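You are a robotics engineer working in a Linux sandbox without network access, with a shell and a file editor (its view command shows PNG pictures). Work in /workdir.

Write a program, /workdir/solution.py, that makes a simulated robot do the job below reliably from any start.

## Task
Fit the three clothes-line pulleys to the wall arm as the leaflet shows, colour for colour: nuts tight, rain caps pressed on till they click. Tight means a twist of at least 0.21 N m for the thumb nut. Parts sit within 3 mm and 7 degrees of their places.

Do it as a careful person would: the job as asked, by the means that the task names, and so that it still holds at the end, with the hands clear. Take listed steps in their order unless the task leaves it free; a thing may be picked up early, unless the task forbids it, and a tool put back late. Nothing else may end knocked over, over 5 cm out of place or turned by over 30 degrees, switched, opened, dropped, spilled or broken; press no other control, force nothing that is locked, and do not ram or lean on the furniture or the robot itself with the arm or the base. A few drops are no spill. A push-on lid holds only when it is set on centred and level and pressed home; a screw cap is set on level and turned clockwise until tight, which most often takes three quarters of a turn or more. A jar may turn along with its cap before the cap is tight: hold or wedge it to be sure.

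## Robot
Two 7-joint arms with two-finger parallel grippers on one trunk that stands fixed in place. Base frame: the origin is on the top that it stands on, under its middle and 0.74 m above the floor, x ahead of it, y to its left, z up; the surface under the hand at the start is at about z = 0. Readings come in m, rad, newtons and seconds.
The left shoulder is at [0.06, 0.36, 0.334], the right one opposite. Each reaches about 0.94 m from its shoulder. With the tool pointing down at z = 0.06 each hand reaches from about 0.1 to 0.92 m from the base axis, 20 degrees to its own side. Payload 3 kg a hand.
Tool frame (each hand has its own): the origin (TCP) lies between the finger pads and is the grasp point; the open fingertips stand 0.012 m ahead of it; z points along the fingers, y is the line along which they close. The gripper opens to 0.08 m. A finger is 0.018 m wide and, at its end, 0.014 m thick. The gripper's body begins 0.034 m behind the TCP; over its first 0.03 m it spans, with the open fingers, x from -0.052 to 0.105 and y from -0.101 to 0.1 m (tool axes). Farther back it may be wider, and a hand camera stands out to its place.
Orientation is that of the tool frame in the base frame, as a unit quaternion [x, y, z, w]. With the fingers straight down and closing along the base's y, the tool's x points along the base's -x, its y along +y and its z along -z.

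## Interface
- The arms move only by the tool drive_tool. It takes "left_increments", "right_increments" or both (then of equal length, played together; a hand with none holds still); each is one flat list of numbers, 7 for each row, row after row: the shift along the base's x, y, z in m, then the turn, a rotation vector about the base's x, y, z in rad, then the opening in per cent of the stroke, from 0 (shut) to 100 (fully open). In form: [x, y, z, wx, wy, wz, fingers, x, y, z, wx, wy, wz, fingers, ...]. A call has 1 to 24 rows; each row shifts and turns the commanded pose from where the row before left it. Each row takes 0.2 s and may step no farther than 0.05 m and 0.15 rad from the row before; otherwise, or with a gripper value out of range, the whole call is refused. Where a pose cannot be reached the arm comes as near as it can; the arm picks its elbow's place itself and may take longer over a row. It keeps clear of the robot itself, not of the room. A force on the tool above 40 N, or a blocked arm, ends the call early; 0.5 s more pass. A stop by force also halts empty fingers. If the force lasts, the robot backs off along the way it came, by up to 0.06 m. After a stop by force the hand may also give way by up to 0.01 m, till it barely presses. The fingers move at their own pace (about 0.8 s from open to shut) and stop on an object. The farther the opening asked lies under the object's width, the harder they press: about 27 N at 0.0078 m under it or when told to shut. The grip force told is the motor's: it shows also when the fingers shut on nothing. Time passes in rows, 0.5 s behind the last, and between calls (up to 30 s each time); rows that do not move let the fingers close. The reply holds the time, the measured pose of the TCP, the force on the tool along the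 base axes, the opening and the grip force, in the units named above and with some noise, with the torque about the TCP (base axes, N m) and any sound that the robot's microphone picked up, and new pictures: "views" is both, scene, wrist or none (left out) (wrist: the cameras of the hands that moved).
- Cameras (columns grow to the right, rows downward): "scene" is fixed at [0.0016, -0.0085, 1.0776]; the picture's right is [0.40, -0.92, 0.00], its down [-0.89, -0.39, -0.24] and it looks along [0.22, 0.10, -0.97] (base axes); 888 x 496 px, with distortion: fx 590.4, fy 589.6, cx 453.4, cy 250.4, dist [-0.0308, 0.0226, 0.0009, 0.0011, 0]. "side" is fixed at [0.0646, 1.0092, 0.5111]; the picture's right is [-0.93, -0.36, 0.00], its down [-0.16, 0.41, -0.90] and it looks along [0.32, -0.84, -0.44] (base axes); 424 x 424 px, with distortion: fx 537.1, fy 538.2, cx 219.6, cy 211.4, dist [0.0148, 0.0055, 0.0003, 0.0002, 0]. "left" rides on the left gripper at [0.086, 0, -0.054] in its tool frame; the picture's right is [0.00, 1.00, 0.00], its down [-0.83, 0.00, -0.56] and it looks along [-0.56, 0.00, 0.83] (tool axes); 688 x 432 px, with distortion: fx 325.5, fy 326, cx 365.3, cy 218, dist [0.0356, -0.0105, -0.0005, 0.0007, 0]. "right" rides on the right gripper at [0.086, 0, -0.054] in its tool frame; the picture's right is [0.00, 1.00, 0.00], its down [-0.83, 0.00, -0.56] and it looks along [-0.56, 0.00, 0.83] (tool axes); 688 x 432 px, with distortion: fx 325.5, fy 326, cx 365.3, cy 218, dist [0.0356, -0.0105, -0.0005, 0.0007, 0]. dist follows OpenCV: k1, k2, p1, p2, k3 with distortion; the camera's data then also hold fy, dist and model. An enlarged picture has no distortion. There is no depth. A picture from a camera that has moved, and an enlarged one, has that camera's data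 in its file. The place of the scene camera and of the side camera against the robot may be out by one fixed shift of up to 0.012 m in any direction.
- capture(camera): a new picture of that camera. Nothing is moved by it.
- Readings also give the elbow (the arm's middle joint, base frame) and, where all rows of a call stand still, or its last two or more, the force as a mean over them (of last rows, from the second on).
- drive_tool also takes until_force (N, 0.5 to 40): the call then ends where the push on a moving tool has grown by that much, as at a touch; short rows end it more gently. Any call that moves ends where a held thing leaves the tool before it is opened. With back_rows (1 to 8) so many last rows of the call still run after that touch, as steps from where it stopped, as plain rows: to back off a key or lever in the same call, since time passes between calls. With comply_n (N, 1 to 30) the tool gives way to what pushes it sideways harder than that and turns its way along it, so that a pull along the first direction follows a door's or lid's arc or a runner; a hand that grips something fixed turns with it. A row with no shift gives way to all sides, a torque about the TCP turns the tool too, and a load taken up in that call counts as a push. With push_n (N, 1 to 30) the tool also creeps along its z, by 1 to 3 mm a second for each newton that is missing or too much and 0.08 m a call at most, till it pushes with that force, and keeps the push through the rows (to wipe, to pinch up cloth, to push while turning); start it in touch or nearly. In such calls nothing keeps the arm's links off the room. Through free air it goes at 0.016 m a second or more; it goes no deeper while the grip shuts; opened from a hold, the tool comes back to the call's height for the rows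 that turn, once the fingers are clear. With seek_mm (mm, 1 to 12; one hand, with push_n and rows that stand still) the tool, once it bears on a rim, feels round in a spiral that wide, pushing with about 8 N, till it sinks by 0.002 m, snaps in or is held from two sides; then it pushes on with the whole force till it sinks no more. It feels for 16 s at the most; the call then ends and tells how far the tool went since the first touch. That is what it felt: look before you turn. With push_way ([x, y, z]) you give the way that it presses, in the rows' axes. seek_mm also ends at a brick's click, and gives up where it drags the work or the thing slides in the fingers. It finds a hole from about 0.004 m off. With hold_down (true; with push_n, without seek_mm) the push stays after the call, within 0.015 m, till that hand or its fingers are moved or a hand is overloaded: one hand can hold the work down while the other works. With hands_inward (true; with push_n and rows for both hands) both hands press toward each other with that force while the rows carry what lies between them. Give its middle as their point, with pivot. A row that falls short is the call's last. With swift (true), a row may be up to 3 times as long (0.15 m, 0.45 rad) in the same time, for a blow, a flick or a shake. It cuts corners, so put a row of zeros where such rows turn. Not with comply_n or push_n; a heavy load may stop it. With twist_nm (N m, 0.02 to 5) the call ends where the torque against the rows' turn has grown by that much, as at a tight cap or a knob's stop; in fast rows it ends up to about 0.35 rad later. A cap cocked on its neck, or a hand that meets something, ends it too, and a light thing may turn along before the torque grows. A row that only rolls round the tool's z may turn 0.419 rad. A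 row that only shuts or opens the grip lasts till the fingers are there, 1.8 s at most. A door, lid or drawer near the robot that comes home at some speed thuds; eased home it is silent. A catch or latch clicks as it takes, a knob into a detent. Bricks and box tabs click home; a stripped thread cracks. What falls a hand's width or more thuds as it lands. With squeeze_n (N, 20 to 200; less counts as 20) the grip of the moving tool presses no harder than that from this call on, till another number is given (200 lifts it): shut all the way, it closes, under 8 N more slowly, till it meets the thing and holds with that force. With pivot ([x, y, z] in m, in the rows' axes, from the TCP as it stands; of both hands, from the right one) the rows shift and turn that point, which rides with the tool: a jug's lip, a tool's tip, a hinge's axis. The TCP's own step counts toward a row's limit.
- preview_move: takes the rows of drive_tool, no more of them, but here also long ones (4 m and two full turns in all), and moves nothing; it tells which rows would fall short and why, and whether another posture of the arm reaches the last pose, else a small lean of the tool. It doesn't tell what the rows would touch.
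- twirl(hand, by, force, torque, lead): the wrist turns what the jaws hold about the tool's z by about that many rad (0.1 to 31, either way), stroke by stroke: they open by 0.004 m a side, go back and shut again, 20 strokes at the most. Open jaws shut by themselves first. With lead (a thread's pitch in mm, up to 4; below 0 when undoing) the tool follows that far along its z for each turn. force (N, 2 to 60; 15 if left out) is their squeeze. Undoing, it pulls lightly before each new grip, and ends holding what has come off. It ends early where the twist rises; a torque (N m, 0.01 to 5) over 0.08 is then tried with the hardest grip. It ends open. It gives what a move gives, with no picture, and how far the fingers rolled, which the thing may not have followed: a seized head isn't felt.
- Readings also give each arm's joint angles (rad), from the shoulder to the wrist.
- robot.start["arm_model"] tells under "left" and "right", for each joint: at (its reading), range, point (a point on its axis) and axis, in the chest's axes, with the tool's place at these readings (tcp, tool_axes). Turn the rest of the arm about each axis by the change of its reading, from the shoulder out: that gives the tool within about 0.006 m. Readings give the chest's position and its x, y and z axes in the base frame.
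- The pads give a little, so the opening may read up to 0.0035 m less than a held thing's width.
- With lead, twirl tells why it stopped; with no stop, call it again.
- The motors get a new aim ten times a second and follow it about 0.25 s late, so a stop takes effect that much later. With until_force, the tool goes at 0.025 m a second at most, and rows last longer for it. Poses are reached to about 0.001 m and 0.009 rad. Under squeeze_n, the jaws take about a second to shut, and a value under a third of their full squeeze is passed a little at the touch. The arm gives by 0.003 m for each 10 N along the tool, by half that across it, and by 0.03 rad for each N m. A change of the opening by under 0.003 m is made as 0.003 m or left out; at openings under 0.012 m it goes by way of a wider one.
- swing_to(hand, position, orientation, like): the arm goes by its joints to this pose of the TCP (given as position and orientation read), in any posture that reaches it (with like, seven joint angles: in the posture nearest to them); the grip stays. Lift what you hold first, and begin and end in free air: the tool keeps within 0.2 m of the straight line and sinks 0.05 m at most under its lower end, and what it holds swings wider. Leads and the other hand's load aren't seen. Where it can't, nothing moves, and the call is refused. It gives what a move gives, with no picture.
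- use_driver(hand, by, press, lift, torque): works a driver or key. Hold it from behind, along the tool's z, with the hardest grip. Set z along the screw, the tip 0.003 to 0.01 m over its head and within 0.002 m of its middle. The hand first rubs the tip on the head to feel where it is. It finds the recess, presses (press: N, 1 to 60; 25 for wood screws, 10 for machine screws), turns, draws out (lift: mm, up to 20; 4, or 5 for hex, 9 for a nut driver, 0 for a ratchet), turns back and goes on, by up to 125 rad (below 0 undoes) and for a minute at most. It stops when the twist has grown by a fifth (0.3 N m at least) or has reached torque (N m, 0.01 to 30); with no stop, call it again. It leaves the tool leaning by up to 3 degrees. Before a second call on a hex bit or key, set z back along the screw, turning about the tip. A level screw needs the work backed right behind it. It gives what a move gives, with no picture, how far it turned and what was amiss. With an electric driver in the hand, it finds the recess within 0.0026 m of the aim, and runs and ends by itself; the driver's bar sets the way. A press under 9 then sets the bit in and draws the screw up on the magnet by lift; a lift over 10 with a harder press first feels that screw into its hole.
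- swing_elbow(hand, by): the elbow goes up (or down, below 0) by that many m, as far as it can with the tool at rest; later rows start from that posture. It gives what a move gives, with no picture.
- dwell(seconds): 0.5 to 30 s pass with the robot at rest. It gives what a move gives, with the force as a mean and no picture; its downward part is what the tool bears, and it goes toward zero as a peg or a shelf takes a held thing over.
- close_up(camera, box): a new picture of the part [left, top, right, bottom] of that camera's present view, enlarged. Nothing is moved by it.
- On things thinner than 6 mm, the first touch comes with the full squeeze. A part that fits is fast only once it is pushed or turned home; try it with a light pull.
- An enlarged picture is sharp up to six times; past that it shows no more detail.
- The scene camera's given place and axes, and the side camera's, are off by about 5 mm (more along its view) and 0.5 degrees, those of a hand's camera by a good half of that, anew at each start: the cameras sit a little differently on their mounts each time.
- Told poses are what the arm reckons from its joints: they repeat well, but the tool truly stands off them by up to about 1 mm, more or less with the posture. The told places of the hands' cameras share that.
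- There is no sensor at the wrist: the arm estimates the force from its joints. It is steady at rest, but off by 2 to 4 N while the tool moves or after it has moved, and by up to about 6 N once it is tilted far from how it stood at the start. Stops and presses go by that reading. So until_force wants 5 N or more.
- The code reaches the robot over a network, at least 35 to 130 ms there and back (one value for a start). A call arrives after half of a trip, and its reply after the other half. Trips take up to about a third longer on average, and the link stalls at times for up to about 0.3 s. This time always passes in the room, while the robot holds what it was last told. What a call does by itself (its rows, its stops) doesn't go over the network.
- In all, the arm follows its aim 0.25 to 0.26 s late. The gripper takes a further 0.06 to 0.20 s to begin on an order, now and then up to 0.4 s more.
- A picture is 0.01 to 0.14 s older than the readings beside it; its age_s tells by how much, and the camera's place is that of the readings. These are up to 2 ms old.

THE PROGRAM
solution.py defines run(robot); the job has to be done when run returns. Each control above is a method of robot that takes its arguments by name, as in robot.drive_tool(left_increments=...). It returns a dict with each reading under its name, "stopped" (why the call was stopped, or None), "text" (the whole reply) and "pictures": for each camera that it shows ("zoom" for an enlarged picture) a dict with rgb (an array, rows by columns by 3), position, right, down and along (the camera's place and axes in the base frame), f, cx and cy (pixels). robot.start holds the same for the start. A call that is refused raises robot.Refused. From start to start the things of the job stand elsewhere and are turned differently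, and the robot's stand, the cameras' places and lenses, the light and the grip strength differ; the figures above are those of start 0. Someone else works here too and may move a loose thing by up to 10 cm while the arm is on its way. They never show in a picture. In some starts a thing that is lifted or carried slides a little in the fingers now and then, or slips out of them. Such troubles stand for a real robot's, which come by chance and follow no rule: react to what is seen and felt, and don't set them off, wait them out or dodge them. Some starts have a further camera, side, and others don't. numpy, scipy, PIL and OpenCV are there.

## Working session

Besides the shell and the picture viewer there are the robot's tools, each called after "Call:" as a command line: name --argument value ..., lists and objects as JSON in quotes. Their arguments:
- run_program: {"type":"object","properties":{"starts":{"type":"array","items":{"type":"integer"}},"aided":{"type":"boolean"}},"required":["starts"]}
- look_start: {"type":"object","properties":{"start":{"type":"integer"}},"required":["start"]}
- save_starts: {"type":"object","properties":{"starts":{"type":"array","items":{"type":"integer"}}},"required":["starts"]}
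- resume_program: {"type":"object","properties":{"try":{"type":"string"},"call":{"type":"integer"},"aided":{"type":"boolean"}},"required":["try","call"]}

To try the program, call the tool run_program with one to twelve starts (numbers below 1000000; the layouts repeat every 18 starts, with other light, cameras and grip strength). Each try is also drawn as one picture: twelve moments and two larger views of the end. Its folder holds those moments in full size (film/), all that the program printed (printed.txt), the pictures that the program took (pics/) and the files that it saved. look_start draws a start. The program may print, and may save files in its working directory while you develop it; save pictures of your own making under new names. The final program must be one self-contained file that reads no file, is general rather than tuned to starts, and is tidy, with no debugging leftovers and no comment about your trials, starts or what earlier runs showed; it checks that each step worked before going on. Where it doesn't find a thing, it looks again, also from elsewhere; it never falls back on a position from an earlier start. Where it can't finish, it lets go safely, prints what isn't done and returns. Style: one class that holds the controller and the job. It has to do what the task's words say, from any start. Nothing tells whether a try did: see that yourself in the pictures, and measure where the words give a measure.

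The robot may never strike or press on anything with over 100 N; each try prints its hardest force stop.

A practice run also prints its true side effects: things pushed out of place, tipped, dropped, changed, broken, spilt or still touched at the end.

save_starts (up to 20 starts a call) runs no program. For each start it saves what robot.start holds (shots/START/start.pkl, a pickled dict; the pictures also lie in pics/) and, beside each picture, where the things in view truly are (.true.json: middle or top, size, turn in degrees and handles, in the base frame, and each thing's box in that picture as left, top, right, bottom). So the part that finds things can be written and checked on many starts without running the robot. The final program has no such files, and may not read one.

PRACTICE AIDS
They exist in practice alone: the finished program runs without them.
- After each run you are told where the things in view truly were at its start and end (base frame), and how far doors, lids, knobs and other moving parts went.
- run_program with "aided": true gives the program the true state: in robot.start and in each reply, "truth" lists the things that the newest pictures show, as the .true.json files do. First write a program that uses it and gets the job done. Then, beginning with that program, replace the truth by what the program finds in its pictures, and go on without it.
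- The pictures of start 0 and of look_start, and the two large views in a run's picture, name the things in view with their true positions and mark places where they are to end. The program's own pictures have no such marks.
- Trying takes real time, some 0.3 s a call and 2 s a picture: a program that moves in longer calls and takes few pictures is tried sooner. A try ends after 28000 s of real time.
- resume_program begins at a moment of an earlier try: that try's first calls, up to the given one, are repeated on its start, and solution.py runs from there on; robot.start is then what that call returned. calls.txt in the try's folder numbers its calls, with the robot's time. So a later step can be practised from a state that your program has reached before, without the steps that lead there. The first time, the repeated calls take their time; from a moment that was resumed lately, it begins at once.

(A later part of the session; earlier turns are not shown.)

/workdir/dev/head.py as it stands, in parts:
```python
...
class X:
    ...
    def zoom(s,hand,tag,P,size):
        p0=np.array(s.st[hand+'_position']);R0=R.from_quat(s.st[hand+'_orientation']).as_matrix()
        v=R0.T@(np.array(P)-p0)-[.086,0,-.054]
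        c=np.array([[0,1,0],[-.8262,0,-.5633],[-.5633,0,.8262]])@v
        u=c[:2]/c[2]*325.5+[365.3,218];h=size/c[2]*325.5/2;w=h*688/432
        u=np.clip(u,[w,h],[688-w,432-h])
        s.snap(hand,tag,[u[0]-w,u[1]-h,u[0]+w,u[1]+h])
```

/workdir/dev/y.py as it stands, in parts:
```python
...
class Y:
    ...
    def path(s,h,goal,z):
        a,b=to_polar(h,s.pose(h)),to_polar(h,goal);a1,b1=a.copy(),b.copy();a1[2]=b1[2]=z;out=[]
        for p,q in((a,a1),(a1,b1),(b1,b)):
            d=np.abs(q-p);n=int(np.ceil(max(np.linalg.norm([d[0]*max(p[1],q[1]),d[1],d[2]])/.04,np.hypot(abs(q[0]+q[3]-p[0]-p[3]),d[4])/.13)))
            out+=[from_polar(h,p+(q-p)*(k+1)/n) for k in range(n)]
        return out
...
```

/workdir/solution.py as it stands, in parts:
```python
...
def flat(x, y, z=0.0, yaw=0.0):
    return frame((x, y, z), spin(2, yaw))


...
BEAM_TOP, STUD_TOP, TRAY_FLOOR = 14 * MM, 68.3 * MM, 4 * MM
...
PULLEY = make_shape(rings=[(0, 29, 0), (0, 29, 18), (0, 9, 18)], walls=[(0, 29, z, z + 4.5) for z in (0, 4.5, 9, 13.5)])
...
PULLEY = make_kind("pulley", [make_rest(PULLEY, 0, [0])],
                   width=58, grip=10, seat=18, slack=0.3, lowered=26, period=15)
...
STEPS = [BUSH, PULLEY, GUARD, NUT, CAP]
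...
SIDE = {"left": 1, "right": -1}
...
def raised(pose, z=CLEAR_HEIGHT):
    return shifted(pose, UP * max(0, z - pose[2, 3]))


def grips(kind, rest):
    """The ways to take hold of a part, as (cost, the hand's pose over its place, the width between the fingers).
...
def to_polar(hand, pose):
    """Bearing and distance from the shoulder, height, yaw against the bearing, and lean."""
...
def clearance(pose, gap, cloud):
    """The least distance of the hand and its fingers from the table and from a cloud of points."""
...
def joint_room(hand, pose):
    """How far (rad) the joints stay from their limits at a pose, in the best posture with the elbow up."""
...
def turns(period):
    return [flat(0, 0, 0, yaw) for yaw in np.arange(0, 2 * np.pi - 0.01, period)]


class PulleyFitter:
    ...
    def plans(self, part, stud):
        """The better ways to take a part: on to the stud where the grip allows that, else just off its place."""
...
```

Call:
run_program --starts '[60007,60008,60009,60010,60011,60012,60013,60014,60015,60016,60017,60018]'

```text
start 60007: the program ran to its end; ended at 1002 s after 523 calls; force stops 0; side effects: none; picture: runs/063_start60007/film.png
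truly, at the start (base frame, m): wall arm middle [0.289, 0.106, 0.034], turned -91.0 degrees; axle bush middle [0.193, 0.352, 0.016], turned -83.0 degrees; green pulley middle [0.365, 0.461, 0.013], turned -83.0 degrees; line guard middle [0.192, -0.136, 0.02], turned -3.0 degrees; axle bush middle [0.284, 0.363, 0.016], turned -83.0 degrees; red pulley middle [0.182, 0.438, 0.013], turned -83.0 degrees; line guard middle [0.291, -0.141, 0.02], turned -3.0 degrees; axle bush middle [0.376, 0.375, 0.016], turned -83.0 degrees; blue pulley middle [0.274, 0.45, 0.013], turned -83.0 degrees; line guard middle [0.39, -0.146, 0.02], turned -3.0 degrees; thumb nut middle [0.196, -0.196, 0.011], turned -93.0 degrees; rain cap middle [0.194, -0.25, 0.013], turned -93.0 degrees; thumb nut middle [0.288, -0.201, 0.011], turned -93.0 degrees; rain cap middle [0.285, -0.255, 0.013], turned -93.0 degrees; thumb nut middle [0.38, -0.206, 0.011], turned -93.0 degrees; rain cap middle [0.377, -0.259, 0.013], turned -93.0 degrees
truly, at the end (base frame, m): wall arm middle [0.287, 0.108, 0.034], turned -94.0 degrees; axle bush middle [0.279, -0.016, 0.026], turned -103.0 degrees; green pulley middle [0.291, 0.184, 0.027], turned -163.0 degrees; line guard middle [0.279, -0.017, 0.025], turned -94.0 degrees; axle bush middle [0.285, 0.084, 0.026], turned 144.0 degrees; red pulley middle [0.285, 0.084, 0.027], turned -115.0 degrees; line guard middle [0.285, 0.084, 0.025], turned -94.0 degrees; axle bush middle [0.291, 0.183, 0.026], turned -136.0 degrees; blue pulley middle [0.28, -0.017, 0.027], turned 167.0 degrees; line guard middle [0.292, 0.183, 0.025], turned -94.0 degrees; thumb nut middle [0.279, -0.016, 0.048], turned -84.0 degrees; rain cap middle [0.279, -0.016, 0.068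], turned -97.0 degrees; thumb nut middle [0.285, 0.083, 0.048], turned -51.0 degrees; rain cap middle [0.285, 0.083, 0.068], turned -79.0 degrees; thumb nut middle [0.291, 0.183, 0.048], turned -53.0 degrees; rain cap middle [0.291, 0.183, 0.068], turned -83.0 degrees
All three pulleys are fitted.

start 60008: the program ran to its end; ended at 976 s after 548 calls; force stops 0; side effects: none; picture: runs/063_start60008/film.png
truly, at the start (base frame, m): wall arm middle [0.285, 0.12, 0.034], turned -90.0 degrees; axle bush middle [0.191, 0.376, 0.016], turned -88.0 degrees; green pulley middle [0.372, 0.468, 0.013], turned -88.0 degrees; line guard middle [0.169, -0.152, 0.02], turned 7.0 degrees; axle bush middle [0.283, 0.378, 0.016], turned -88.0 degrees; red pulley middle [0.188, 0.463, 0.013], turned -88.0 degrees; line guard middle [0.268, -0.14, 0.02], turned 7.0 degrees; axle bush middle [0.375, 0.381, 0.016], turned -88.0 degrees; blue pulley middle [0.28, 0.465, 0.013], turned -88.0 degrees; line guard middle [0.366, -0.128, 0.02], turned 7.0 degrees; thumb nut middle [0.184, -0.211, 0.011], turned -83.0 degrees; rain cap middle [0.19, -0.265, 0.013], turned -83.0 degrees; thumb nut middle [0.275, -0.2, 0.011], turned -83.0 degrees; rain cap middle [0.281, -0.253, 0.013], turned -83.0 degrees; thumb nut middle [0.366, -0.189, 0.011], turned -83.0 degrees; rain cap middle [0.373, -0.242, 0.013], turned -83.0 degrees
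truly, at the end (base frame, m): wall arm middle [0.286, 0.12, 0.034], turned -90.0 degrees; axle bush middle [0.286, -0.005, 0.026], turned -113.0 degrees; green pulley middle [0.286, 0.196, 0.027], turned -164.0 degrees; line guard middle [0.286, -0.005, 0.025], turned -90.0 degrees; axle bush middle [0.286, 0.096, 0.026], turned 147.0 degrees; red pulley middle [0.286, 0.096, 0.027], turned -135.0 degrees; line guard middle [0.286, 0.095, 0.025], turned -90.0 degrees; axle bush middle [0.286, 0.196, 0.026], turned -149.0 degrees; blue pulley middle [0.286, -0.005, 0.027], turned 166.0 degrees; line guard middle [0.286, 0.195, 0.025], turned -90.0 degrees; thumb nut middle [0.286, -0.005, 0.048], turned -50.0 degrees; rain cap middle [0.286, -0.005, 0.068], turned -99.0 degrees; thumb nut middle [0.286, 0.095, 0.048], turned -49.0 degrees; rain cap middle [0.286, 0.095, 0.068], turned -68.0 degrees; thumb nut middle [0.286, 0.195, 0.048], turned -48.0 degrees; rain cap middle [0.286, 0.195, 0.068], turned -84.0 degrees
All three pulleys are fitted.

start 60009: the program ran to its end; ended at 1009 s after 518 calls; force stops 0; side effects: none; picture: runs/063_start60009/film.png
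truly, at the start (base frame, m): wall arm middle [0.335, 0.17, 0.034], turned -90.0 degrees; axle bush middle [0.232, 0.431, 0.016], turned -94.0 degrees; green pulley middle [0.422, 0.504, 0.013], turned -94.0 degrees; line guard middle [0.245, -0.107, 0.02], turned 0.0 degrees; axle bush middle [0.324, 0.424, 0.016], turned -94.0 degrees; red pulley middle [0.238, 0.518, 0.013], turned -94.0 degrees; line guard middle [0.345, -0.106, 0.02], turned 0.0 degrees; axle bush middle [0.415, 0.417, 0.016], turned -94.0 degrees; blue pulley middle [0.33, 0.511, 0.013], turned -94.0 degrees; line guard middle [0.444, -0.106, 0.02], turned 0.0 degrees; thumb nut middle [0.253, -0.167, 0.011], turned -90.0 degrees; rain cap middle [0.253, -0.221, 0.013], turned -90.0 degrees; thumb nut middle [0.345, -0.166, 0.011], turned -90.0 degrees; rain cap middle [0.345, -0.22, 0.013], turned -90.0 degrees; thumb nut middle [0.437, -0.166, 0.011], turned -90.0 degrees; rain cap middle [0.437, -0.22, 0.013], turned -90.0 degrees
truly, at the end (base frame, m): wall arm middle [0.335, 0.169, 0.034], turned -90.0 degrees; axle bush middle [0.334, 0.045, 0.026], turned 169.0 degrees; green pulley middle [0.336, 0.244, 0.027], turned -155.0 degrees; line guard middle [0.334, 0.045, 0.025], turned -91.0 degrees; axle bush middle [0.334, 0.145, 0.026], turned 166.0 degrees; red pulley middle [0.335, 0.144, 0.027], turned -174.0 degrees; line guard middle [0.335, 0.145, 0.025], turned -91.0 degrees; axle bush middle [0.335, 0.244, 0.026], turned -135.0 degrees; blue pulley middle [0.334, 0.044, 0.027], turned 174.0 degrees; line guard middle [0.335, 0.245, 0.025], turned -91.0 degrees; thumb nut middle [0.334, 0.044, 0.048], turned -45.0 degrees; rain cap middle [0.334, 0.044, 0.068], turned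 -74.0 degrees; thumb nut middle [0.335, 0.144, 0.048], turned -51.0 degrees; rain cap middle [0.335, 0.144, 0.068], turned -103.0 degrees; thumb nut middle [0.335, 0.244, 0.048], turned -52.0 degrees; rain cap middle [0.335, 0.244, 0.068], turned -91.0 degrees
All three pulleys are fitted.

start 60010: the program ran to its end; ended at 998 s after 524 calls; force stops 0; side effects: none; picture: runs/063_start60010/film.png
truly, at the start (base frame, m): wall arm middle [0.335, 0.17, 0.034], turned -90.0 degrees; axle bush middle [0.253, 0.42, 0.016], turned -88.0 degrees; green pulley middle [0.435, 0.512, 0.013], turned -88.0 degrees; line guard middle [0.233, -0.082, 0.02], turned 3.0 degrees; axle bush middle [0.345, 0.423, 0.016], turned -88.0 degrees; red pulley middle [0.251, 0.507, 0.013], turned -88.0 degrees; line guard middle [0.333, -0.077, 0.02], turned 3.0 degrees; axle bush middle [0.437, 0.425, 0.016], turned -88.0 degrees; blue pulley middle [0.343, 0.51, 0.013], turned -88.0 degrees; line guard middle [0.432, -0.073, 0.02], turned 3.0 degrees; thumb nut middle [0.244, -0.141, 0.011], turned -87.0 degrees; rain cap middle [0.246, -0.195, 0.013], turned -87.0 degrees; thumb nut middle [0.335, -0.137, 0.011], turned -87.0 degrees; rain cap middle [0.338, -0.191, 0.013], turned -87.0 degrees; thumb nut middle [0.427, -0.133, 0.011], turned -87.0 degrees; rain cap middle [0.43, -0.187, 0.013], turned -87.0 degrees
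truly, at the end (base frame, m): wall arm middle [0.333, 0.168, 0.034], turned -90.0 degrees; axle bush middle [0.333, 0.044, 0.026], turned 158.0 degrees; green pulley middle [0.334, 0.244, 0.027], turned -164.0 degrees; line guard middle [0.333, 0.044, 0.025], turned -90.0 degrees; axle bush middle [0.333, 0.144, 0.026], turned 163.0 degrees; red pulley middle [0.333, 0.143, 0.027], turned -165.0 degrees; line guard middle [0.333, 0.143, 0.025], turned -91.0 degrees; axle bush middle [0.334, 0.244, 0.026], turned -145.0 degrees; blue pulley middle [0.333, 0.043, 0.027], turned 166.0 degrees; line guard middle [0.333, 0.243, 0.025], turned -91.0 degrees; thumb nut middle [0.333, 0.043, 0.048], turned -78.0 degrees; rain cap middle [0.333, 0.043, 0.068], turned -71.0 degrees; thumb nut middle [0.333, 0.143, 0.048], turned -49.0 degrees; rain cap middle [0.333, 0.143, 0.068], turned -103.0 degrees; thumb nut middle [0.333, 0.243, 0.048], turned -48.0 degrees; rain cap middle [0.333, 0.243, 0.068], turned -102.0 degrees
All three pulleys are fitted.

start 60011: the program ran to its end; ended at 1013 s after 536 calls; force stops 0; side effects: none; picture: runs/063_start60011/film.png
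truly, at the start (base frame, m): wall arm middle [0.347, 0.163, 0.034], turned -99.0 degrees; axle bush middle [0.181, 0.423, 0.016], turned -88.0 degrees; green pulley middle [0.361, 0.518, 0.013], turned -88.0 degrees; line guard middle [0.194, -0.107, 0.02], turned 0.0 degrees; axle bush middle [0.273, 0.427, 0.016], turned -88.0 degrees; red pulley middle [0.177, 0.51, 0.013], turned -88.0 degrees; line guard middle [0.293, -0.107, 0.02], turned 0.0 degrees; axle bush middle [0.365, 0.431, 0.016], turned -88.0 degrees; blue pulley middle [0.269, 0.514, 0.013], turned -88.0 degrees; line guard middle [0.392, -0.107, 0.02], turned 0.0 degrees; thumb nut middle [0.201, -0.167, 0.011], turned -90.0 degrees; rain cap middle [0.202, -0.221, 0.013], turned -90.0 degrees; thumb nut middle [0.293, -0.167, 0.011], turned -90.0 degrees; rain cap middle [0.294, -0.221, 0.013], turned -90.0 degrees; thumb nut middle [0.385, -0.167, 0.011], turned -90.0 degrees; rain cap middle [0.386, -0.221, 0.013], turned -90.0 degrees
truly, at the end (base frame, m): wall arm middle [0.347, 0.165, 0.034], turned -100.0 degrees; axle bush middle [0.326, 0.042, 0.026], turned -145.0 degrees; green pulley middle [0.359, 0.24, 0.027], turned -142.0 degrees; line guard middle [0.325, 0.042, 0.025], turned -100.0 degrees; axle bush middle [0.342, 0.14, 0.026], turned -139.0 degrees; red pulley middle [0.342, 0.14, 0.027], turned -143.0 degrees; line guard middle [0.342, 0.141, 0.025], turned -100.0 degrees; axle bush middle [0.359, 0.239, 0.026], turned 167.0 degrees; blue pulley middle [0.327, 0.042, 0.027], turned 173.0 degrees; line guard middle [0.359, 0.239, 0.025], turned -100.0 degrees; thumb nut middle [0.326, 0.042, 0.048], turned -99.0 degrees; rain cap middle [0.326, 0.042, 0.068],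 turned -114.0 degrees; thumb nut middle [0.343, 0.14, 0.048], turned -59.0 degrees; rain cap middle [0.343, 0.14, 0.068], turned -114.0 degrees; thumb nut middle [0.359, 0.239, 0.048], turned -56.0 degrees; rain cap middle [0.359, 0.239, 0.068], turned -98.0 degrees
Trying again: stopped in row 4 (left hand): the held thing left the tool; the commanded pose is now the measured one
All three pulleys are fitted.

start 60012: the program ran to its end; ended at 984 s after 529 calls; force stops 0; side effects: none; picture: runs/063_start60012/film.png
truly, at the start (base frame, m): wall arm middle [0.345, 0.185, 0.034], turned -87.0 degrees; axle bush middle [0.253, 0.428, 0.016], turned -90.0 degrees; green pulley middle [0.437, 0.515, 0.013], turned -90.0 degrees; line guard middle [0.219, -0.098, 0.02], turned -4.0 degrees; axle bush middle [0.345, 0.428, 0.016], turned -90.0 degrees; red pulley middle [0.253, 0.515, 0.013], turned -90.0 degrees; line guard middle [0.318, -0.105, 0.02], turned -4.0 degrees; axle bush middle [0.437, 0.428, 0.016], turned -90.0 degrees; blue pulley middle [0.345, 0.515, 0.013], turned -90.0 degrees; line guard middle [0.417, -0.113, 0.02], turned -4.0 degrees; thumb nut middle [0.222, -0.159, 0.011], turned -94.0 degrees; rain cap middle [0.218, -0.212, 0.013], turned -94.0 degrees; thumb nut middle [0.314, -0.165, 0.011], turned -94.0 degrees; rain cap middle [0.31, -0.219, 0.013], turned -94.0 degrees; thumb nut middle [0.405, -0.172, 0.011], turned -94.0 degrees; rain cap middle [0.401, -0.226, 0.013], turned -94.0 degrees
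truly, at the end (base frame, m): wall arm middle [0.346, 0.184, 0.034], turned -88.0 degrees; axle bush middle [0.351, 0.06, 0.026], turned 162.0 degrees; green pulley middle [0.343, 0.26, 0.027], turned -162.0 degrees; line guard middle [0.352, 0.059, 0.025], turned -87.0 degrees; axle bush middle [0.347, 0.16, 0.026], turned 167.0 degrees; red pulley middle [0.347, 0.16, 0.027], turned -163.0 degrees; line guard middle [0.347, 0.16, 0.025], turned -88.0 degrees; axle bush middle [0.343, 0.26, 0.026], turned -160.0 degrees; blue pulley middle [0.352, 0.06, 0.027], turned -177.0 degrees; line guard middle [0.343, 0.26, 0.025], turned -87.0 degrees; thumb nut middle [0.352, 0.06, 0.048], turned -79.0 degrees; rain cap middle [0.352, 0.06, 0.068], turned -105.0 degrees; thumb nut middle [0.347, 0.159, 0.048], turned -47.0 degrees; rain cap middle [0.347, 0.159, 0.068], turned -104.0 degrees; thumb nut middle [0.343, 0.259, 0.048], turned -48.0 degrees; rain cap middle [0.343, 0.259, 0.068], turned -107.0 degrees
All three pulleys are fitted.

start 60013: the program ran to its end; ended at 952 s after 510 calls; force stops 0; side effects: none; picture: runs/063_start60013/film.png
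truly, at the start (base frame, m): wall arm middle [0.338, 0.162, 0.034], turned -91.0 degrees; axle bush middle [0.231, 0.424, 0.016], turned -91.0 degrees; green pulley middle [0.416, 0.51, 0.013], turned -91.0 degrees; line guard middle [0.234, -0.107, 0.02], turned -2.0 degrees; axle bush middle [0.323, 0.423, 0.016], turned -91.0 degrees; red pulley middle [0.232, 0.511, 0.013], turned -91.0 degrees; line guard middle [0.334, -0.11, 0.02], turned -2.0 degrees; axle bush middle [0.415, 0.423, 0.016], turned -91.0 degrees; blue pulley middle [0.324, 0.51, 0.013], turned -91.0 degrees; line guard middle [0.433, -0.113, 0.02], turned -2.0 degrees; thumb nut middle [0.24, -0.168, 0.011], turned -92.0 degrees; rain cap middle [0.238, -0.222, 0.013], turned -92.0 degrees; thumb nut middle [0.332, -0.17, 0.011], turned -92.0 degrees; rain cap middle [0.33, -0.224, 0.013], turned -92.0 degrees; thumb nut middle [0.424, -0.173, 0.011], turned -92.0 degrees; rain cap middle [0.422, -0.227, 0.013], turned -92.0 degrees
truly, at the end (base frame, m): wall arm middle [0.337, 0.162, 0.034], turned -91.0 degrees; axle bush middle [0.334, 0.037, 0.026], turned 177.0 degrees; green pulley middle [0.338, 0.237, 0.027], turned -151.0 degrees; line guard middle [0.334, 0.037, 0.025], turned -92.0 degrees; axle bush middle [0.336, 0.137, 0.026], turned 154.0 degrees; red pulley middle [0.336, 0.137, 0.027], turned -166.0 degrees; line guard middle [0.336, 0.137, 0.025], turned -91.0 degrees; axle bush middle [0.338, 0.237, 0.026], turned -132.0 degrees; blue pulley middle [0.335, 0.037, 0.027], turned 177.0 degrees; line guard middle [0.339, 0.237, 0.025], turned -91.0 degrees; thumb nut middle [0.334, 0.037, 0.048], turned -53.0 degrees; rain cap middle [0.334, 0.037, 0.068], turned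 -108.0 degrees; thumb nut middle [0.336, 0.137, 0.048], turned -54.0 degrees; rain cap middle [0.336, 0.137, 0.068], turned -93.0 degrees; thumb nut middle [0.339, 0.237, 0.048], turned -54.0 degrees; rain cap middle [0.339, 0.237, 0.068], turned -94.0 degrees
All three pulleys are fitted.

start 60014: the program ran to its end; ended at 1006 s after 525 calls; force stops 0; side effects: none; picture: runs/063_start60014/film.png
truly, at the start (base frame, m): wall arm middle [0.342, 0.167, 0.034], turned -89.0 degrees; axle bush middle [0.252, 0.429, 0.016], turned -93.0 degrees; green pulley middle [0.44, 0.507, 0.013], turned -93.0 degrees; line guard middle [0.225, -0.101, 0.02], turned 5.0 degrees; axle bush middle [0.343, 0.425, 0.016], turned -93.0 degrees; red pulley middle [0.256, 0.516, 0.013], turned -93.0 degrees; line guard middle [0.324, -0.092, 0.02], turned 5.0 degrees; axle bush middle [0.435, 0.42, 0.016], turned -93.0 degrees; blue pulley middle [0.348, 0.512, 0.013], turned -93.0 degrees; line guard middle [0.423, -0.084, 0.02], turned 5.0 degrees; thumb nut middle [0.238, -0.16, 0.011], turned -85.0 degrees; rain cap middle [0.242, -0.214, 0.013], turned -85.0 degrees; thumb nut middle [0.329, -0.152, 0.011], turned -85.0 degrees; rain cap middle [0.334, -0.206, 0.013], turned -85.0 degrees; thumb nut middle [0.421, -0.144, 0.011], turned -85.0 degrees; rain cap middle [0.426, -0.198, 0.013], turned -85.0 degrees
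truly, at the end (base frame, m): wall arm middle [0.341, 0.163, 0.034], turned -89.0 degrees; axle bush middle [0.343, 0.039, 0.026], turned 150.0 degrees; green pulley middle [0.341, 0.239, 0.027], turned -151.0 degrees; line guard middle [0.343, 0.038, 0.025], turned -89.0 degrees; axle bush middle [0.341, 0.139, 0.026], turned -167.0 degrees; red pulley middle [0.342, 0.139, 0.027], turned -167.0 degrees; line guard middle [0.342, 0.138, 0.025], turned -89.0 degrees; axle bush middle [0.34, 0.239, 0.026], turned -133.0 degrees; blue pulley middle [0.343, 0.039, 0.027], turned 174.0 degrees; line guard middle [0.341, 0.239, 0.025], turned -90.0 degrees; thumb nut middle [0.343, 0.038, 0.048], turned -56.0 degrees; rain cap middle [0.343, 0.038, 0.068], turned -113.0 degrees; thumb nut middle [0.342, 0.138, 0.048], turned -56.0 degrees; rain cap middle [0.342, 0.138, 0.068], turned -99.0 degrees; thumb nut middle [0.34, 0.238, 0.048], turned -67.0 degrees; rain cap middle [0.34, 0.238, 0.068], turned -96.0 degrees
All three pulleys are fitted.

start 60015: the program ran to its end; ended at 964 s after 504 calls; force stops 0; side effects: none; picture: runs/063_start60015/film.png
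truly, at the start (base frame, m): wall arm middle [0.335, 0.17, 0.034], turned -90.0 degrees; axle bush middle [0.253, 0.428, 0.016], turned -90.0 degrees; green pulley middle [0.437, 0.515, 0.013], turned -90.0 degrees; line guard middle [0.236, -0.119, 0.02], turned 2.0 degrees; axle bush middle [0.345, 0.428, 0.016], turned -90.0 degrees; red pulley middle [0.253, 0.515, 0.013], turned -90.0 degrees; line guard middle [0.336, -0.115, 0.02], turned 2.0 degrees; axle bush middle [0.437, 0.428, 0.016], turned -90.0 degrees; blue pulley middle [0.345, 0.515, 0.013], turned -90.0 degrees; line guard middle [0.435, -0.111, 0.02], turned 2.0 degrees; thumb nut middle [0.246, -0.179, 0.011], turned -88.0 degrees; rain cap middle [0.248, -0.233, 0.013], turned -88.0 degrees; thumb nut middle [0.338, -0.175, 0.011], turned -88.0 degrees; rain cap middle [0.34, -0.229, 0.013], turned -88.0 degrees; thumb nut middle [0.43, -0.171, 0.011], turned -88.0 degrees; rain cap middle [0.432, -0.225, 0.013], turned -88.0 degrees
truly, at the end (base frame, m): wall arm middle [0.335, 0.169, 0.034], turned -90.0 degrees; axle bush middle [0.335, 0.043, 0.026], turned 150.0 degrees; green pulley middle [0.336, 0.244, 0.027], turned -150.0 degrees; line guard middle [0.335, 0.044, 0.025], turned -90.0 degrees; axle bush middle [0.335, 0.144, 0.026], turned 177.0 degrees; red pulley middle [0.335, 0.143, 0.027], turned 179.0 degrees; line guard middle [0.335, 0.144, 0.025], turned -90.0 degrees; axle bush middle [0.336, 0.244, 0.026], turned -155.0 degrees; blue pulley middle [0.335, 0.043, 0.027], turned -180.0 degrees; line guard middle [0.335, 0.244, 0.025], turned -90.0 degrees; thumb nut middle [0.335, 0.044, 0.048], turned -48.0 degrees; rain cap middle [0.335, 0.044, 0.068], turned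 -101.0 degrees; thumb nut middle [0.335, 0.144, 0.048], turned -48.0 degrees; rain cap middle [0.335, 0.144, 0.068], turned -100.0 degrees; thumb nut middle [0.335, 0.244, 0.048], turned -47.0 degrees; rain cap middle [0.335, 0.244, 0.068], turned -104.0 degrees
All three pulleys are fitted.

start 60016: the program ran to its end; ended at 341 s after 179 calls; force stops 0; side effects: none; picture: runs/063_start60016/film.png
truly, at the start (base frame, m): wall arm middle [0.342, 0.06, 0.034], turned -89.0 degrees; axle bush middle [0.231, 0.328, 0.016], turned -89.0 degrees; green pulley middle [0.413, 0.419, 0.013], turned -89.0 degrees; line guard middle [0.226, -0.219, 0.02], turned 2.0 degrees; axle bush middle [0.323, 0.33, 0.016], turned -89.0 degrees; red pulley middle [0.229, 0.415, 0.013], turned -89.0 degrees; line guard middle [0.325, -0.215, 0.02], turned 2.0 degrees; axle bush middle [0.415, 0.333, 0.016], turned -89.0 degrees; blue pulley middle [0.321, 0.417, 0.013], turned -89.0 degrees; line guard middle [0.424, -0.211, 0.02], turned 2.0 degrees; thumb nut middle [0.235, -0.278, 0.011], turned -88.0 degrees; rain cap middle [0.238, -0.332, 0.013], turned -88.0 degrees; thumb nut middle [0.327, -0.275, 0.011], turned -88.0 degrees; rain cap middle [0.33, -0.329, 0.013], turned -88.0 degrees; thumb nut middle [0.419, -0.271, 0.011], turned -88.0 degrees; rain cap middle [0.421, -0.325, 0.013], turned -88.0 degrees
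truly, at the end (base frame, m): wall arm middle [0.342, 0.059, 0.034], turned -88.0 degrees; axle bush middle [0.345, -0.066, 0.026], turned -145.0 degrees; green pulley middle [0.34, 0.134, 0.027], turned -162.0 degrees; line guard middle [0.226, -0.219, 0.02], turned 2.0 degrees; axle bush middle [0.343, 0.034, 0.026], turned 168.0 degrees; red pulley middle [0.222, 0.332, 0.013], turned -89.0 degrees; line guard middle [0.325, -0.215, 0.02], turned 2.0 degrees; axle bush middle [0.34, 0.134, 0.026], turned -148.0 degrees; blue pulley middle [0.345, -0.067, 0.027], turned -176.0 degrees; line guard middle [0.424, -0.211, 0.02], turned 2.0 degrees; thumb nut middle [0.235, -0.278, 0.011], turned -88.0 degrees; rain cap middle [0.238, -0.332, 0.013], turned -88.0 degrees; thumb nut middle [0.327, -0.275, 0.011], turned -88.0 degrees; rain cap middle [0.33, -0.329, 0.013], turned -88.0 degrees; thumb nut middle [0.419, -0.271, 0.011], turned -88.0 degrees; rain cap middle [0.421, -0.325, 0.013], turned -88.0 degrees
Trying again: the pulley is not where it was
Not finished: no pulley can be found and reached
Stud 1 from the wall plate still lacks: line guard, thumb nut, rain cap
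Stud 2 from the wall plate still lacks: pulley, line guard, thumb nut, rain cap
Stud 3 from the wall plate still lacks: line guard, thumb nut, rain cap

start 60017: the program ran to its end; ended at 994 s after 519 calls; force stops 0; side effects: none; picture: runs/063_start60017/film.png
truly, at the start (base frame, m): wall arm middle [0.286, 0.189, 0.034], turned -90.0 degrees; axle bush middle [0.207, 0.429, 0.016], turned -89.0 degrees; green pulley middle [0.39, 0.519, 0.013], turned -89.0 degrees; line guard middle [0.187, -0.077, 0.02], turned -11.0 degrees; axle bush middle [0.299, 0.431, 0.016], turned -89.0 degrees; red pulley middle [0.206, 0.516, 0.013], turned -89.0 degrees; line guard middle [0.284, -0.096, 0.02], turned -11.0 degrees; axle bush middle [0.391, 0.432, 0.016], turned -89.0 degrees; blue pulley middle [0.298, 0.518, 0.013], turned -89.0 degrees; line guard middle [0.382, -0.116, 0.02], turned -11.0 degrees; thumb nut middle [0.182, -0.137, 0.011], turned -101.0 degrees; rain cap middle [0.172, -0.19, 0.013], turned -101.0 degrees; thumb nut middle [0.272, -0.155, 0.011], turned -101.0 degrees; rain cap middle [0.262, -0.208, 0.013], turned -101.0 degrees; thumb nut middle [0.363, -0.173, 0.011], turned -101.0 degrees; rain cap middle [0.352, -0.226, 0.013], turned -101.0 degrees
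truly, at the end (base frame, m): wall arm middle [0.284, 0.189, 0.034], turned -90.0 degrees; axle bush middle [0.285, 0.064, 0.026], turned 147.0 degrees; green pulley middle [0.284, 0.264, 0.027], turned 180.0 degrees; line guard middle [0.284, 0.064, 0.025], turned -90.0 degrees; axle bush middle [0.284, 0.164, 0.026], turned 146.0 degrees; red pulley middle [0.284, 0.165, 0.027], turned -177.0 degrees; line guard middle [0.284, 0.164, 0.025], turned -91.0 degrees; axle bush middle [0.285, 0.264, 0.026], turned -169.0 degrees; blue pulley middle [0.285, 0.064, 0.027], turned 165.0 degrees; line guard middle [0.285, 0.264, 0.025], turned -91.0 degrees; thumb nut middle [0.284, 0.064, 0.048], turned -78.0 degrees; rain cap middle [0.284, 0.064, 0.068], turned -99.0 degrees; thumb nut middle [0.284, 0.164, 0.048], turned -77.0 degrees; rain cap middle [0.284, 0.164, 0.068], turned -70.0 degrees; thumb nut middle [0.285, 0.264, 0.048], turned -48.0 degrees; rain cap middle [0.285, 0.264, 0.068], turned -87.0 degrees
Trying again: the axle bush is not where it was
Trying again: stopped in row 24 (left hand): the held thing left the tool; the commanded pose is now the measured one
All three pulleys are fitted.

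start 60018: the program ran to its end; ended at 1050 s after 548 calls; force stops 0; side effects: none; picture: runs/063_start60018/film.png
truly, at the start (base frame, m): wall arm middle [0.335, 0.17, 0.034], turned -90.0 degrees; axle bush middle [0.231, 0.429, 0.016], turned -94.0 degrees; green pulley middle [0.421, 0.502, 0.013], turned -94.0 degrees; line guard middle [0.247, -0.099, 0.02], turned -1.0 degrees; axle bush middle [0.323, 0.422, 0.016], turned -94.0 degrees; red pulley middle [0.238, 0.516, 0.013], turned -94.0 degrees; line guard middle [0.346, -0.1, 0.02], turned -1.0 degrees; axle bush middle [0.414, 0.415, 0.016], turned -94.0 degrees; blue pulley middle [0.329, 0.509, 0.013], turned -94.0 degrees; line guard middle [0.446, -0.101, 0.02], turned -1.0 degrees; thumb nut middle [0.254, -0.159, 0.011], turned -91.0 degrees; rain cap middle [0.253, -0.213, 0.013], turned -91.0 degrees; thumb nut middle [0.346, -0.16, 0.011], turned -91.0 degrees; rain cap middle [0.345, -0.214, 0.013], turned -91.0 degrees; thumb nut middle [0.438, -0.161, 0.011], turned -91.0 degrees; rain cap middle [0.437, -0.215, 0.013], turned -91.0 degrees
truly, at the end (base frame, m): wall arm middle [0.335, 0.173, 0.034], turned -91.0 degrees; axle bush middle [0.332, 0.048, 0.026], turned 158.0 degrees; green pulley middle [0.338, 0.249, 0.027], turned -155.0 degrees; line guard middle [0.332, 0.047, 0.025], turned -91.0 degrees; axle bush middle [0.334, 0.148, 0.026], turned 155.0 degrees; red pulley middle [0.335, 0.148, 0.027], turned -172.0 degrees; line guard middle [0.334, 0.147, 0.025], turned -91.0 degrees; axle bush middle [0.337, 0.248, 0.026], turned -152.0 degrees; blue pulley middle [0.333, 0.048, 0.027], turned 153.0 degrees; line guard middle [0.337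, 0.247, 0.025], turned -91.0 degrees; thumb nut middle [0.332, 0.048, 0.048], turned -84.0 degrees; rain cap middle [0.332, 0.048, 0.068], turned -76.0 degrees; thumb nut middle [0.335, 0.148, 0.048], turned -51.0 degrees; rain cap middle [0.335, 0.148, 0.068], turned -106.0 degrees; thumb nut middle [0.337, 0.248, 0.048], turned -51.0 degrees; rain cap middle [0.337, 0.248, 0.068], turned -103.0 degrees
All three pulleys are fitted.
```

```bash
cd /workdir; cp solution.py dev/solution_063.py; grep -v drive_tool runs/063_start60016/calls.txt | awk '$1>125' | sed 's/ s / /' | tr '\n' ';'; python3 - <<'E'
import cv2,glob,numpy as np,os
z=sorted(glob.glob('runs/063_start60016/pics/*zoom.png'))[-20:]
ims=[]
for f in z:
    im=cv2.resize(cv2.imread(f),(320,201));cv2.putText(im,os.path.basename(f)[:-4],(5,18),0,.6,(0,255,255),2);ims.append(im)
cv2.imwrite('dev/m.png',np.vstack([np.hstack(ims[i:i+5]) for i in range(0,20,5)]))
E
cat > dev/x/u1.py <<'E'
import sys,json,glob,os;sys.path.insert(0,'/workdir')
from solution import *
np.set_printoptions(precision=2,suppress=True,linewidth=160)
def pol(h,T): return (to_polar(h,T)*[57.3,1000,1000,57.3,57.3]).round()
f=PulleyFitter.__new__(PulleyFitter);f.stacks=[STEPS[:2],STEPS[:1],STEPS[:2]];f.arm=flat(.343,.034,0,np.radians(-88));f.trays=[flat(.322,.3735,0,np.radians(1))];f.leaflet=flat(.5,.06)
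pl=flat(.222,.332,TRAY_FLOOR);part=Bag(kind=PULLEY,rest=PULLEY.rests[0],place=pl,pose=pl,doubtful=False,colour='red');f.loose=[part]
print([(p.hand,round(p.cost,1),pol(p.hand,p.grasp)) for p in f.plans(part,1)],[(p.hand,round(p.cost,1)) for p in f.plans(part,None)])
cloud=f.cloud()
for hand in SIDE:
    for cost,g,w in grips(PULLEY,part.rest):
        R=[(min(joint_room(hand,p),joint_room(hand,raised(p))),clearance(p,.07,cloud)*1000,pol(hand,p)[3]) for p in [pl@t@g for t in turns(PULLEY.period)]]
        ok=[r for r in R if r[0]>.045]
        print(hand,pol(hand,pl@g)[4],len(ok),np.array(max(ok,key=lambda r:r[1])) if ok else '', 'free:',sum(r[1]>.5 for r in R),'best room',np.array(max([r for r in R if r[1]>.5],default=())))
E
python3 dev/x/u1.py
```

```text
131 234.9 close_up;132 235.0 capture;149 282.2 close_up;150 282.3 capture;151 283.3 preview_move;154 289.9 close_up;157 293.6 close_up;158 294.7 close_up;160 298.3 close_up;161 299.4 close_up;163 303.7 close_up;164 304.8 close_up;166 310.2 close_up;167 311.4 close_up;170 318.7 close_up;171 319.9 close_up;173 324.0 close_up;174 325.1 close_up;176 330.6 close_up;177 331.8 close_up;[('left', np.float64(4.1), array([-10., 167.,  20., -20.,  40.])), ('left', np.float64(5.3), array([ -9., 166.,  20.,  39.,  45.])), ('left', np.float64(4.2), array([ -9., 166.,  20.,  39.,  50.])), ('right', np.float64(5.9), array([ 77., 711.,  18.,  73.,  -0.])), ('right', np.float64(6.1), array([  77.,  711.,   19., -107.,   10.])), ('right', np.float64(6.2), array([  77.,  710.,   20., -107.,   20.])), ('right', np.float64(6.3), array([  77.,  710.,   20., -107.,   30.])), ('right', np.float64(6.4), array([  77.,  710.,   20., -107.,   35.])), ('right', np.float64(6.5), array([  77.,  710.,   20., -107.,   40.])), ('right', np.float64(6.1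), array([ 77., 710.,  19.,  73., -15.]))] [('left', np.float64(3.8)), ('left', np.float64(5.0)), ('left', np.float64(3.9)), ('right', np.float64(5.3)), ('right', np.float64(5.6)), ('right', np.float64(5.9)), ('right', np.float64(6.1)), ('right', np.float64(6.2)), ('right', np.float64(6.3)), ('right', np.float64(5.6))]
left -0.0 0  free: 1 best room [  -0.44    1.15 -200.  ]
left 10.0 0  free: 1 best room [ -0.28   1.15 -20.  ]
left 20.0 0  free: 1 best room [ -0.15   1.15 -20.  ]
left 30.0 0  free: 1 best room [ -0.03   1.15 -20.  ]
left 35.0 0  free: 1 best room [  0.03   1.15 -20.  ]
left 40.0 6 [  0.08   1.15 -20.  ] free: 1 best room [  0.08   1.15 -20.  ]
left 45.0 8 [ 0.1   0.71 39.  ] free: 1 best room [ 0.1   0.71 39.  ]
left 50.0 10 [ 0.15  0.99 39.  ] free: 1 best room [ 0.15  0.99 39.  ]
left -15.0 0  free: 1 best room [  -0.22    1.15 -200.  ]
left -30.0 0  free: 0 best room []
right -0.0 23 [ 0.79  1.15 73.  ] free: 1 best room [ 0.79  1.15 73.  ]
right 10.0 24 [   0.68    1.15 -107.  ] free: 1 best room [   0.68    1.15 -107.  ]
right 20.0 24 [   0.72    1.15 -107.  ] free: 1 best room [   0.72    1.15 -107.  ]
right 30.0 17 [   0.79    1.15 -107.  ] free: 1 best room [   0.79    1.15 -107.  ]
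right 35.0 15 [   0.78    1.15 -107.  ] free: 1 best room [   0.78    1.15 -107.  ]
right 40.0 12 [   0.76    1.15 -107.  ] free: 1 best room [   0.76    1.15 -107.  ]
right 45.0 10 [   0.72   -1.01 -107.  ] free: 1 best room [ -0.98   0.71 -47.  ]
right 50.0 10 [  0.1   -5.57 223.  ] free: 1 best room [ -1.     0.99 -47.  ]
right -15.0 23 [ 0.81  1.15 73.  ] free: 1 best room [ 0.81  1.15 73.  ]
right -30.0 15 [  0.51  -1.71 118.  ] free: 0 best room []
```

View /workdir/dev/m.png

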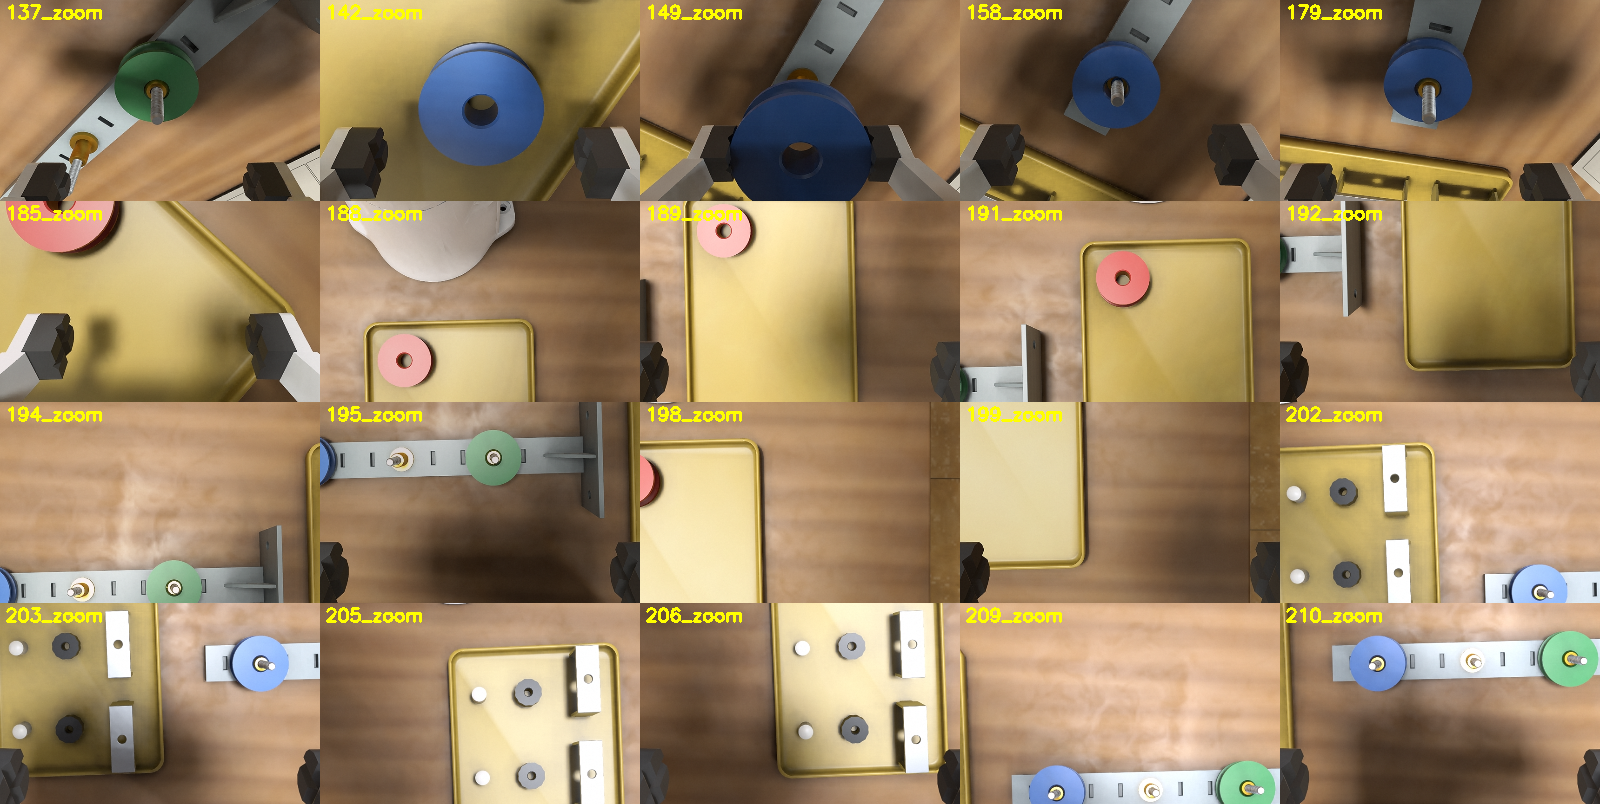

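```bash
cd /workdir; ls; wc -l solution.py src/*; cmp solution.py dev/solution_063.py && echo same; cat dev/build.sh
```

```text
dev
pics
runs
shots
solution.py
src
start0
  1507 solution.py
   396 src/a_core.py
   135 src/b_models.py
   131 src/c_arms.py
   845 src/d_job.py
  3014 total
same
#!/bin/bash
# usage: build.sh [final | experiment.py]
cd /workdir
cat src/a_core.py src/b_models.py src/c_arms.py src/d_job.py > solution.py
if [ "$1" != final ]; then cat dev/hook.py $1 >> solution.py; fi
python3 -c "import solution" && wc -l solution.py
```

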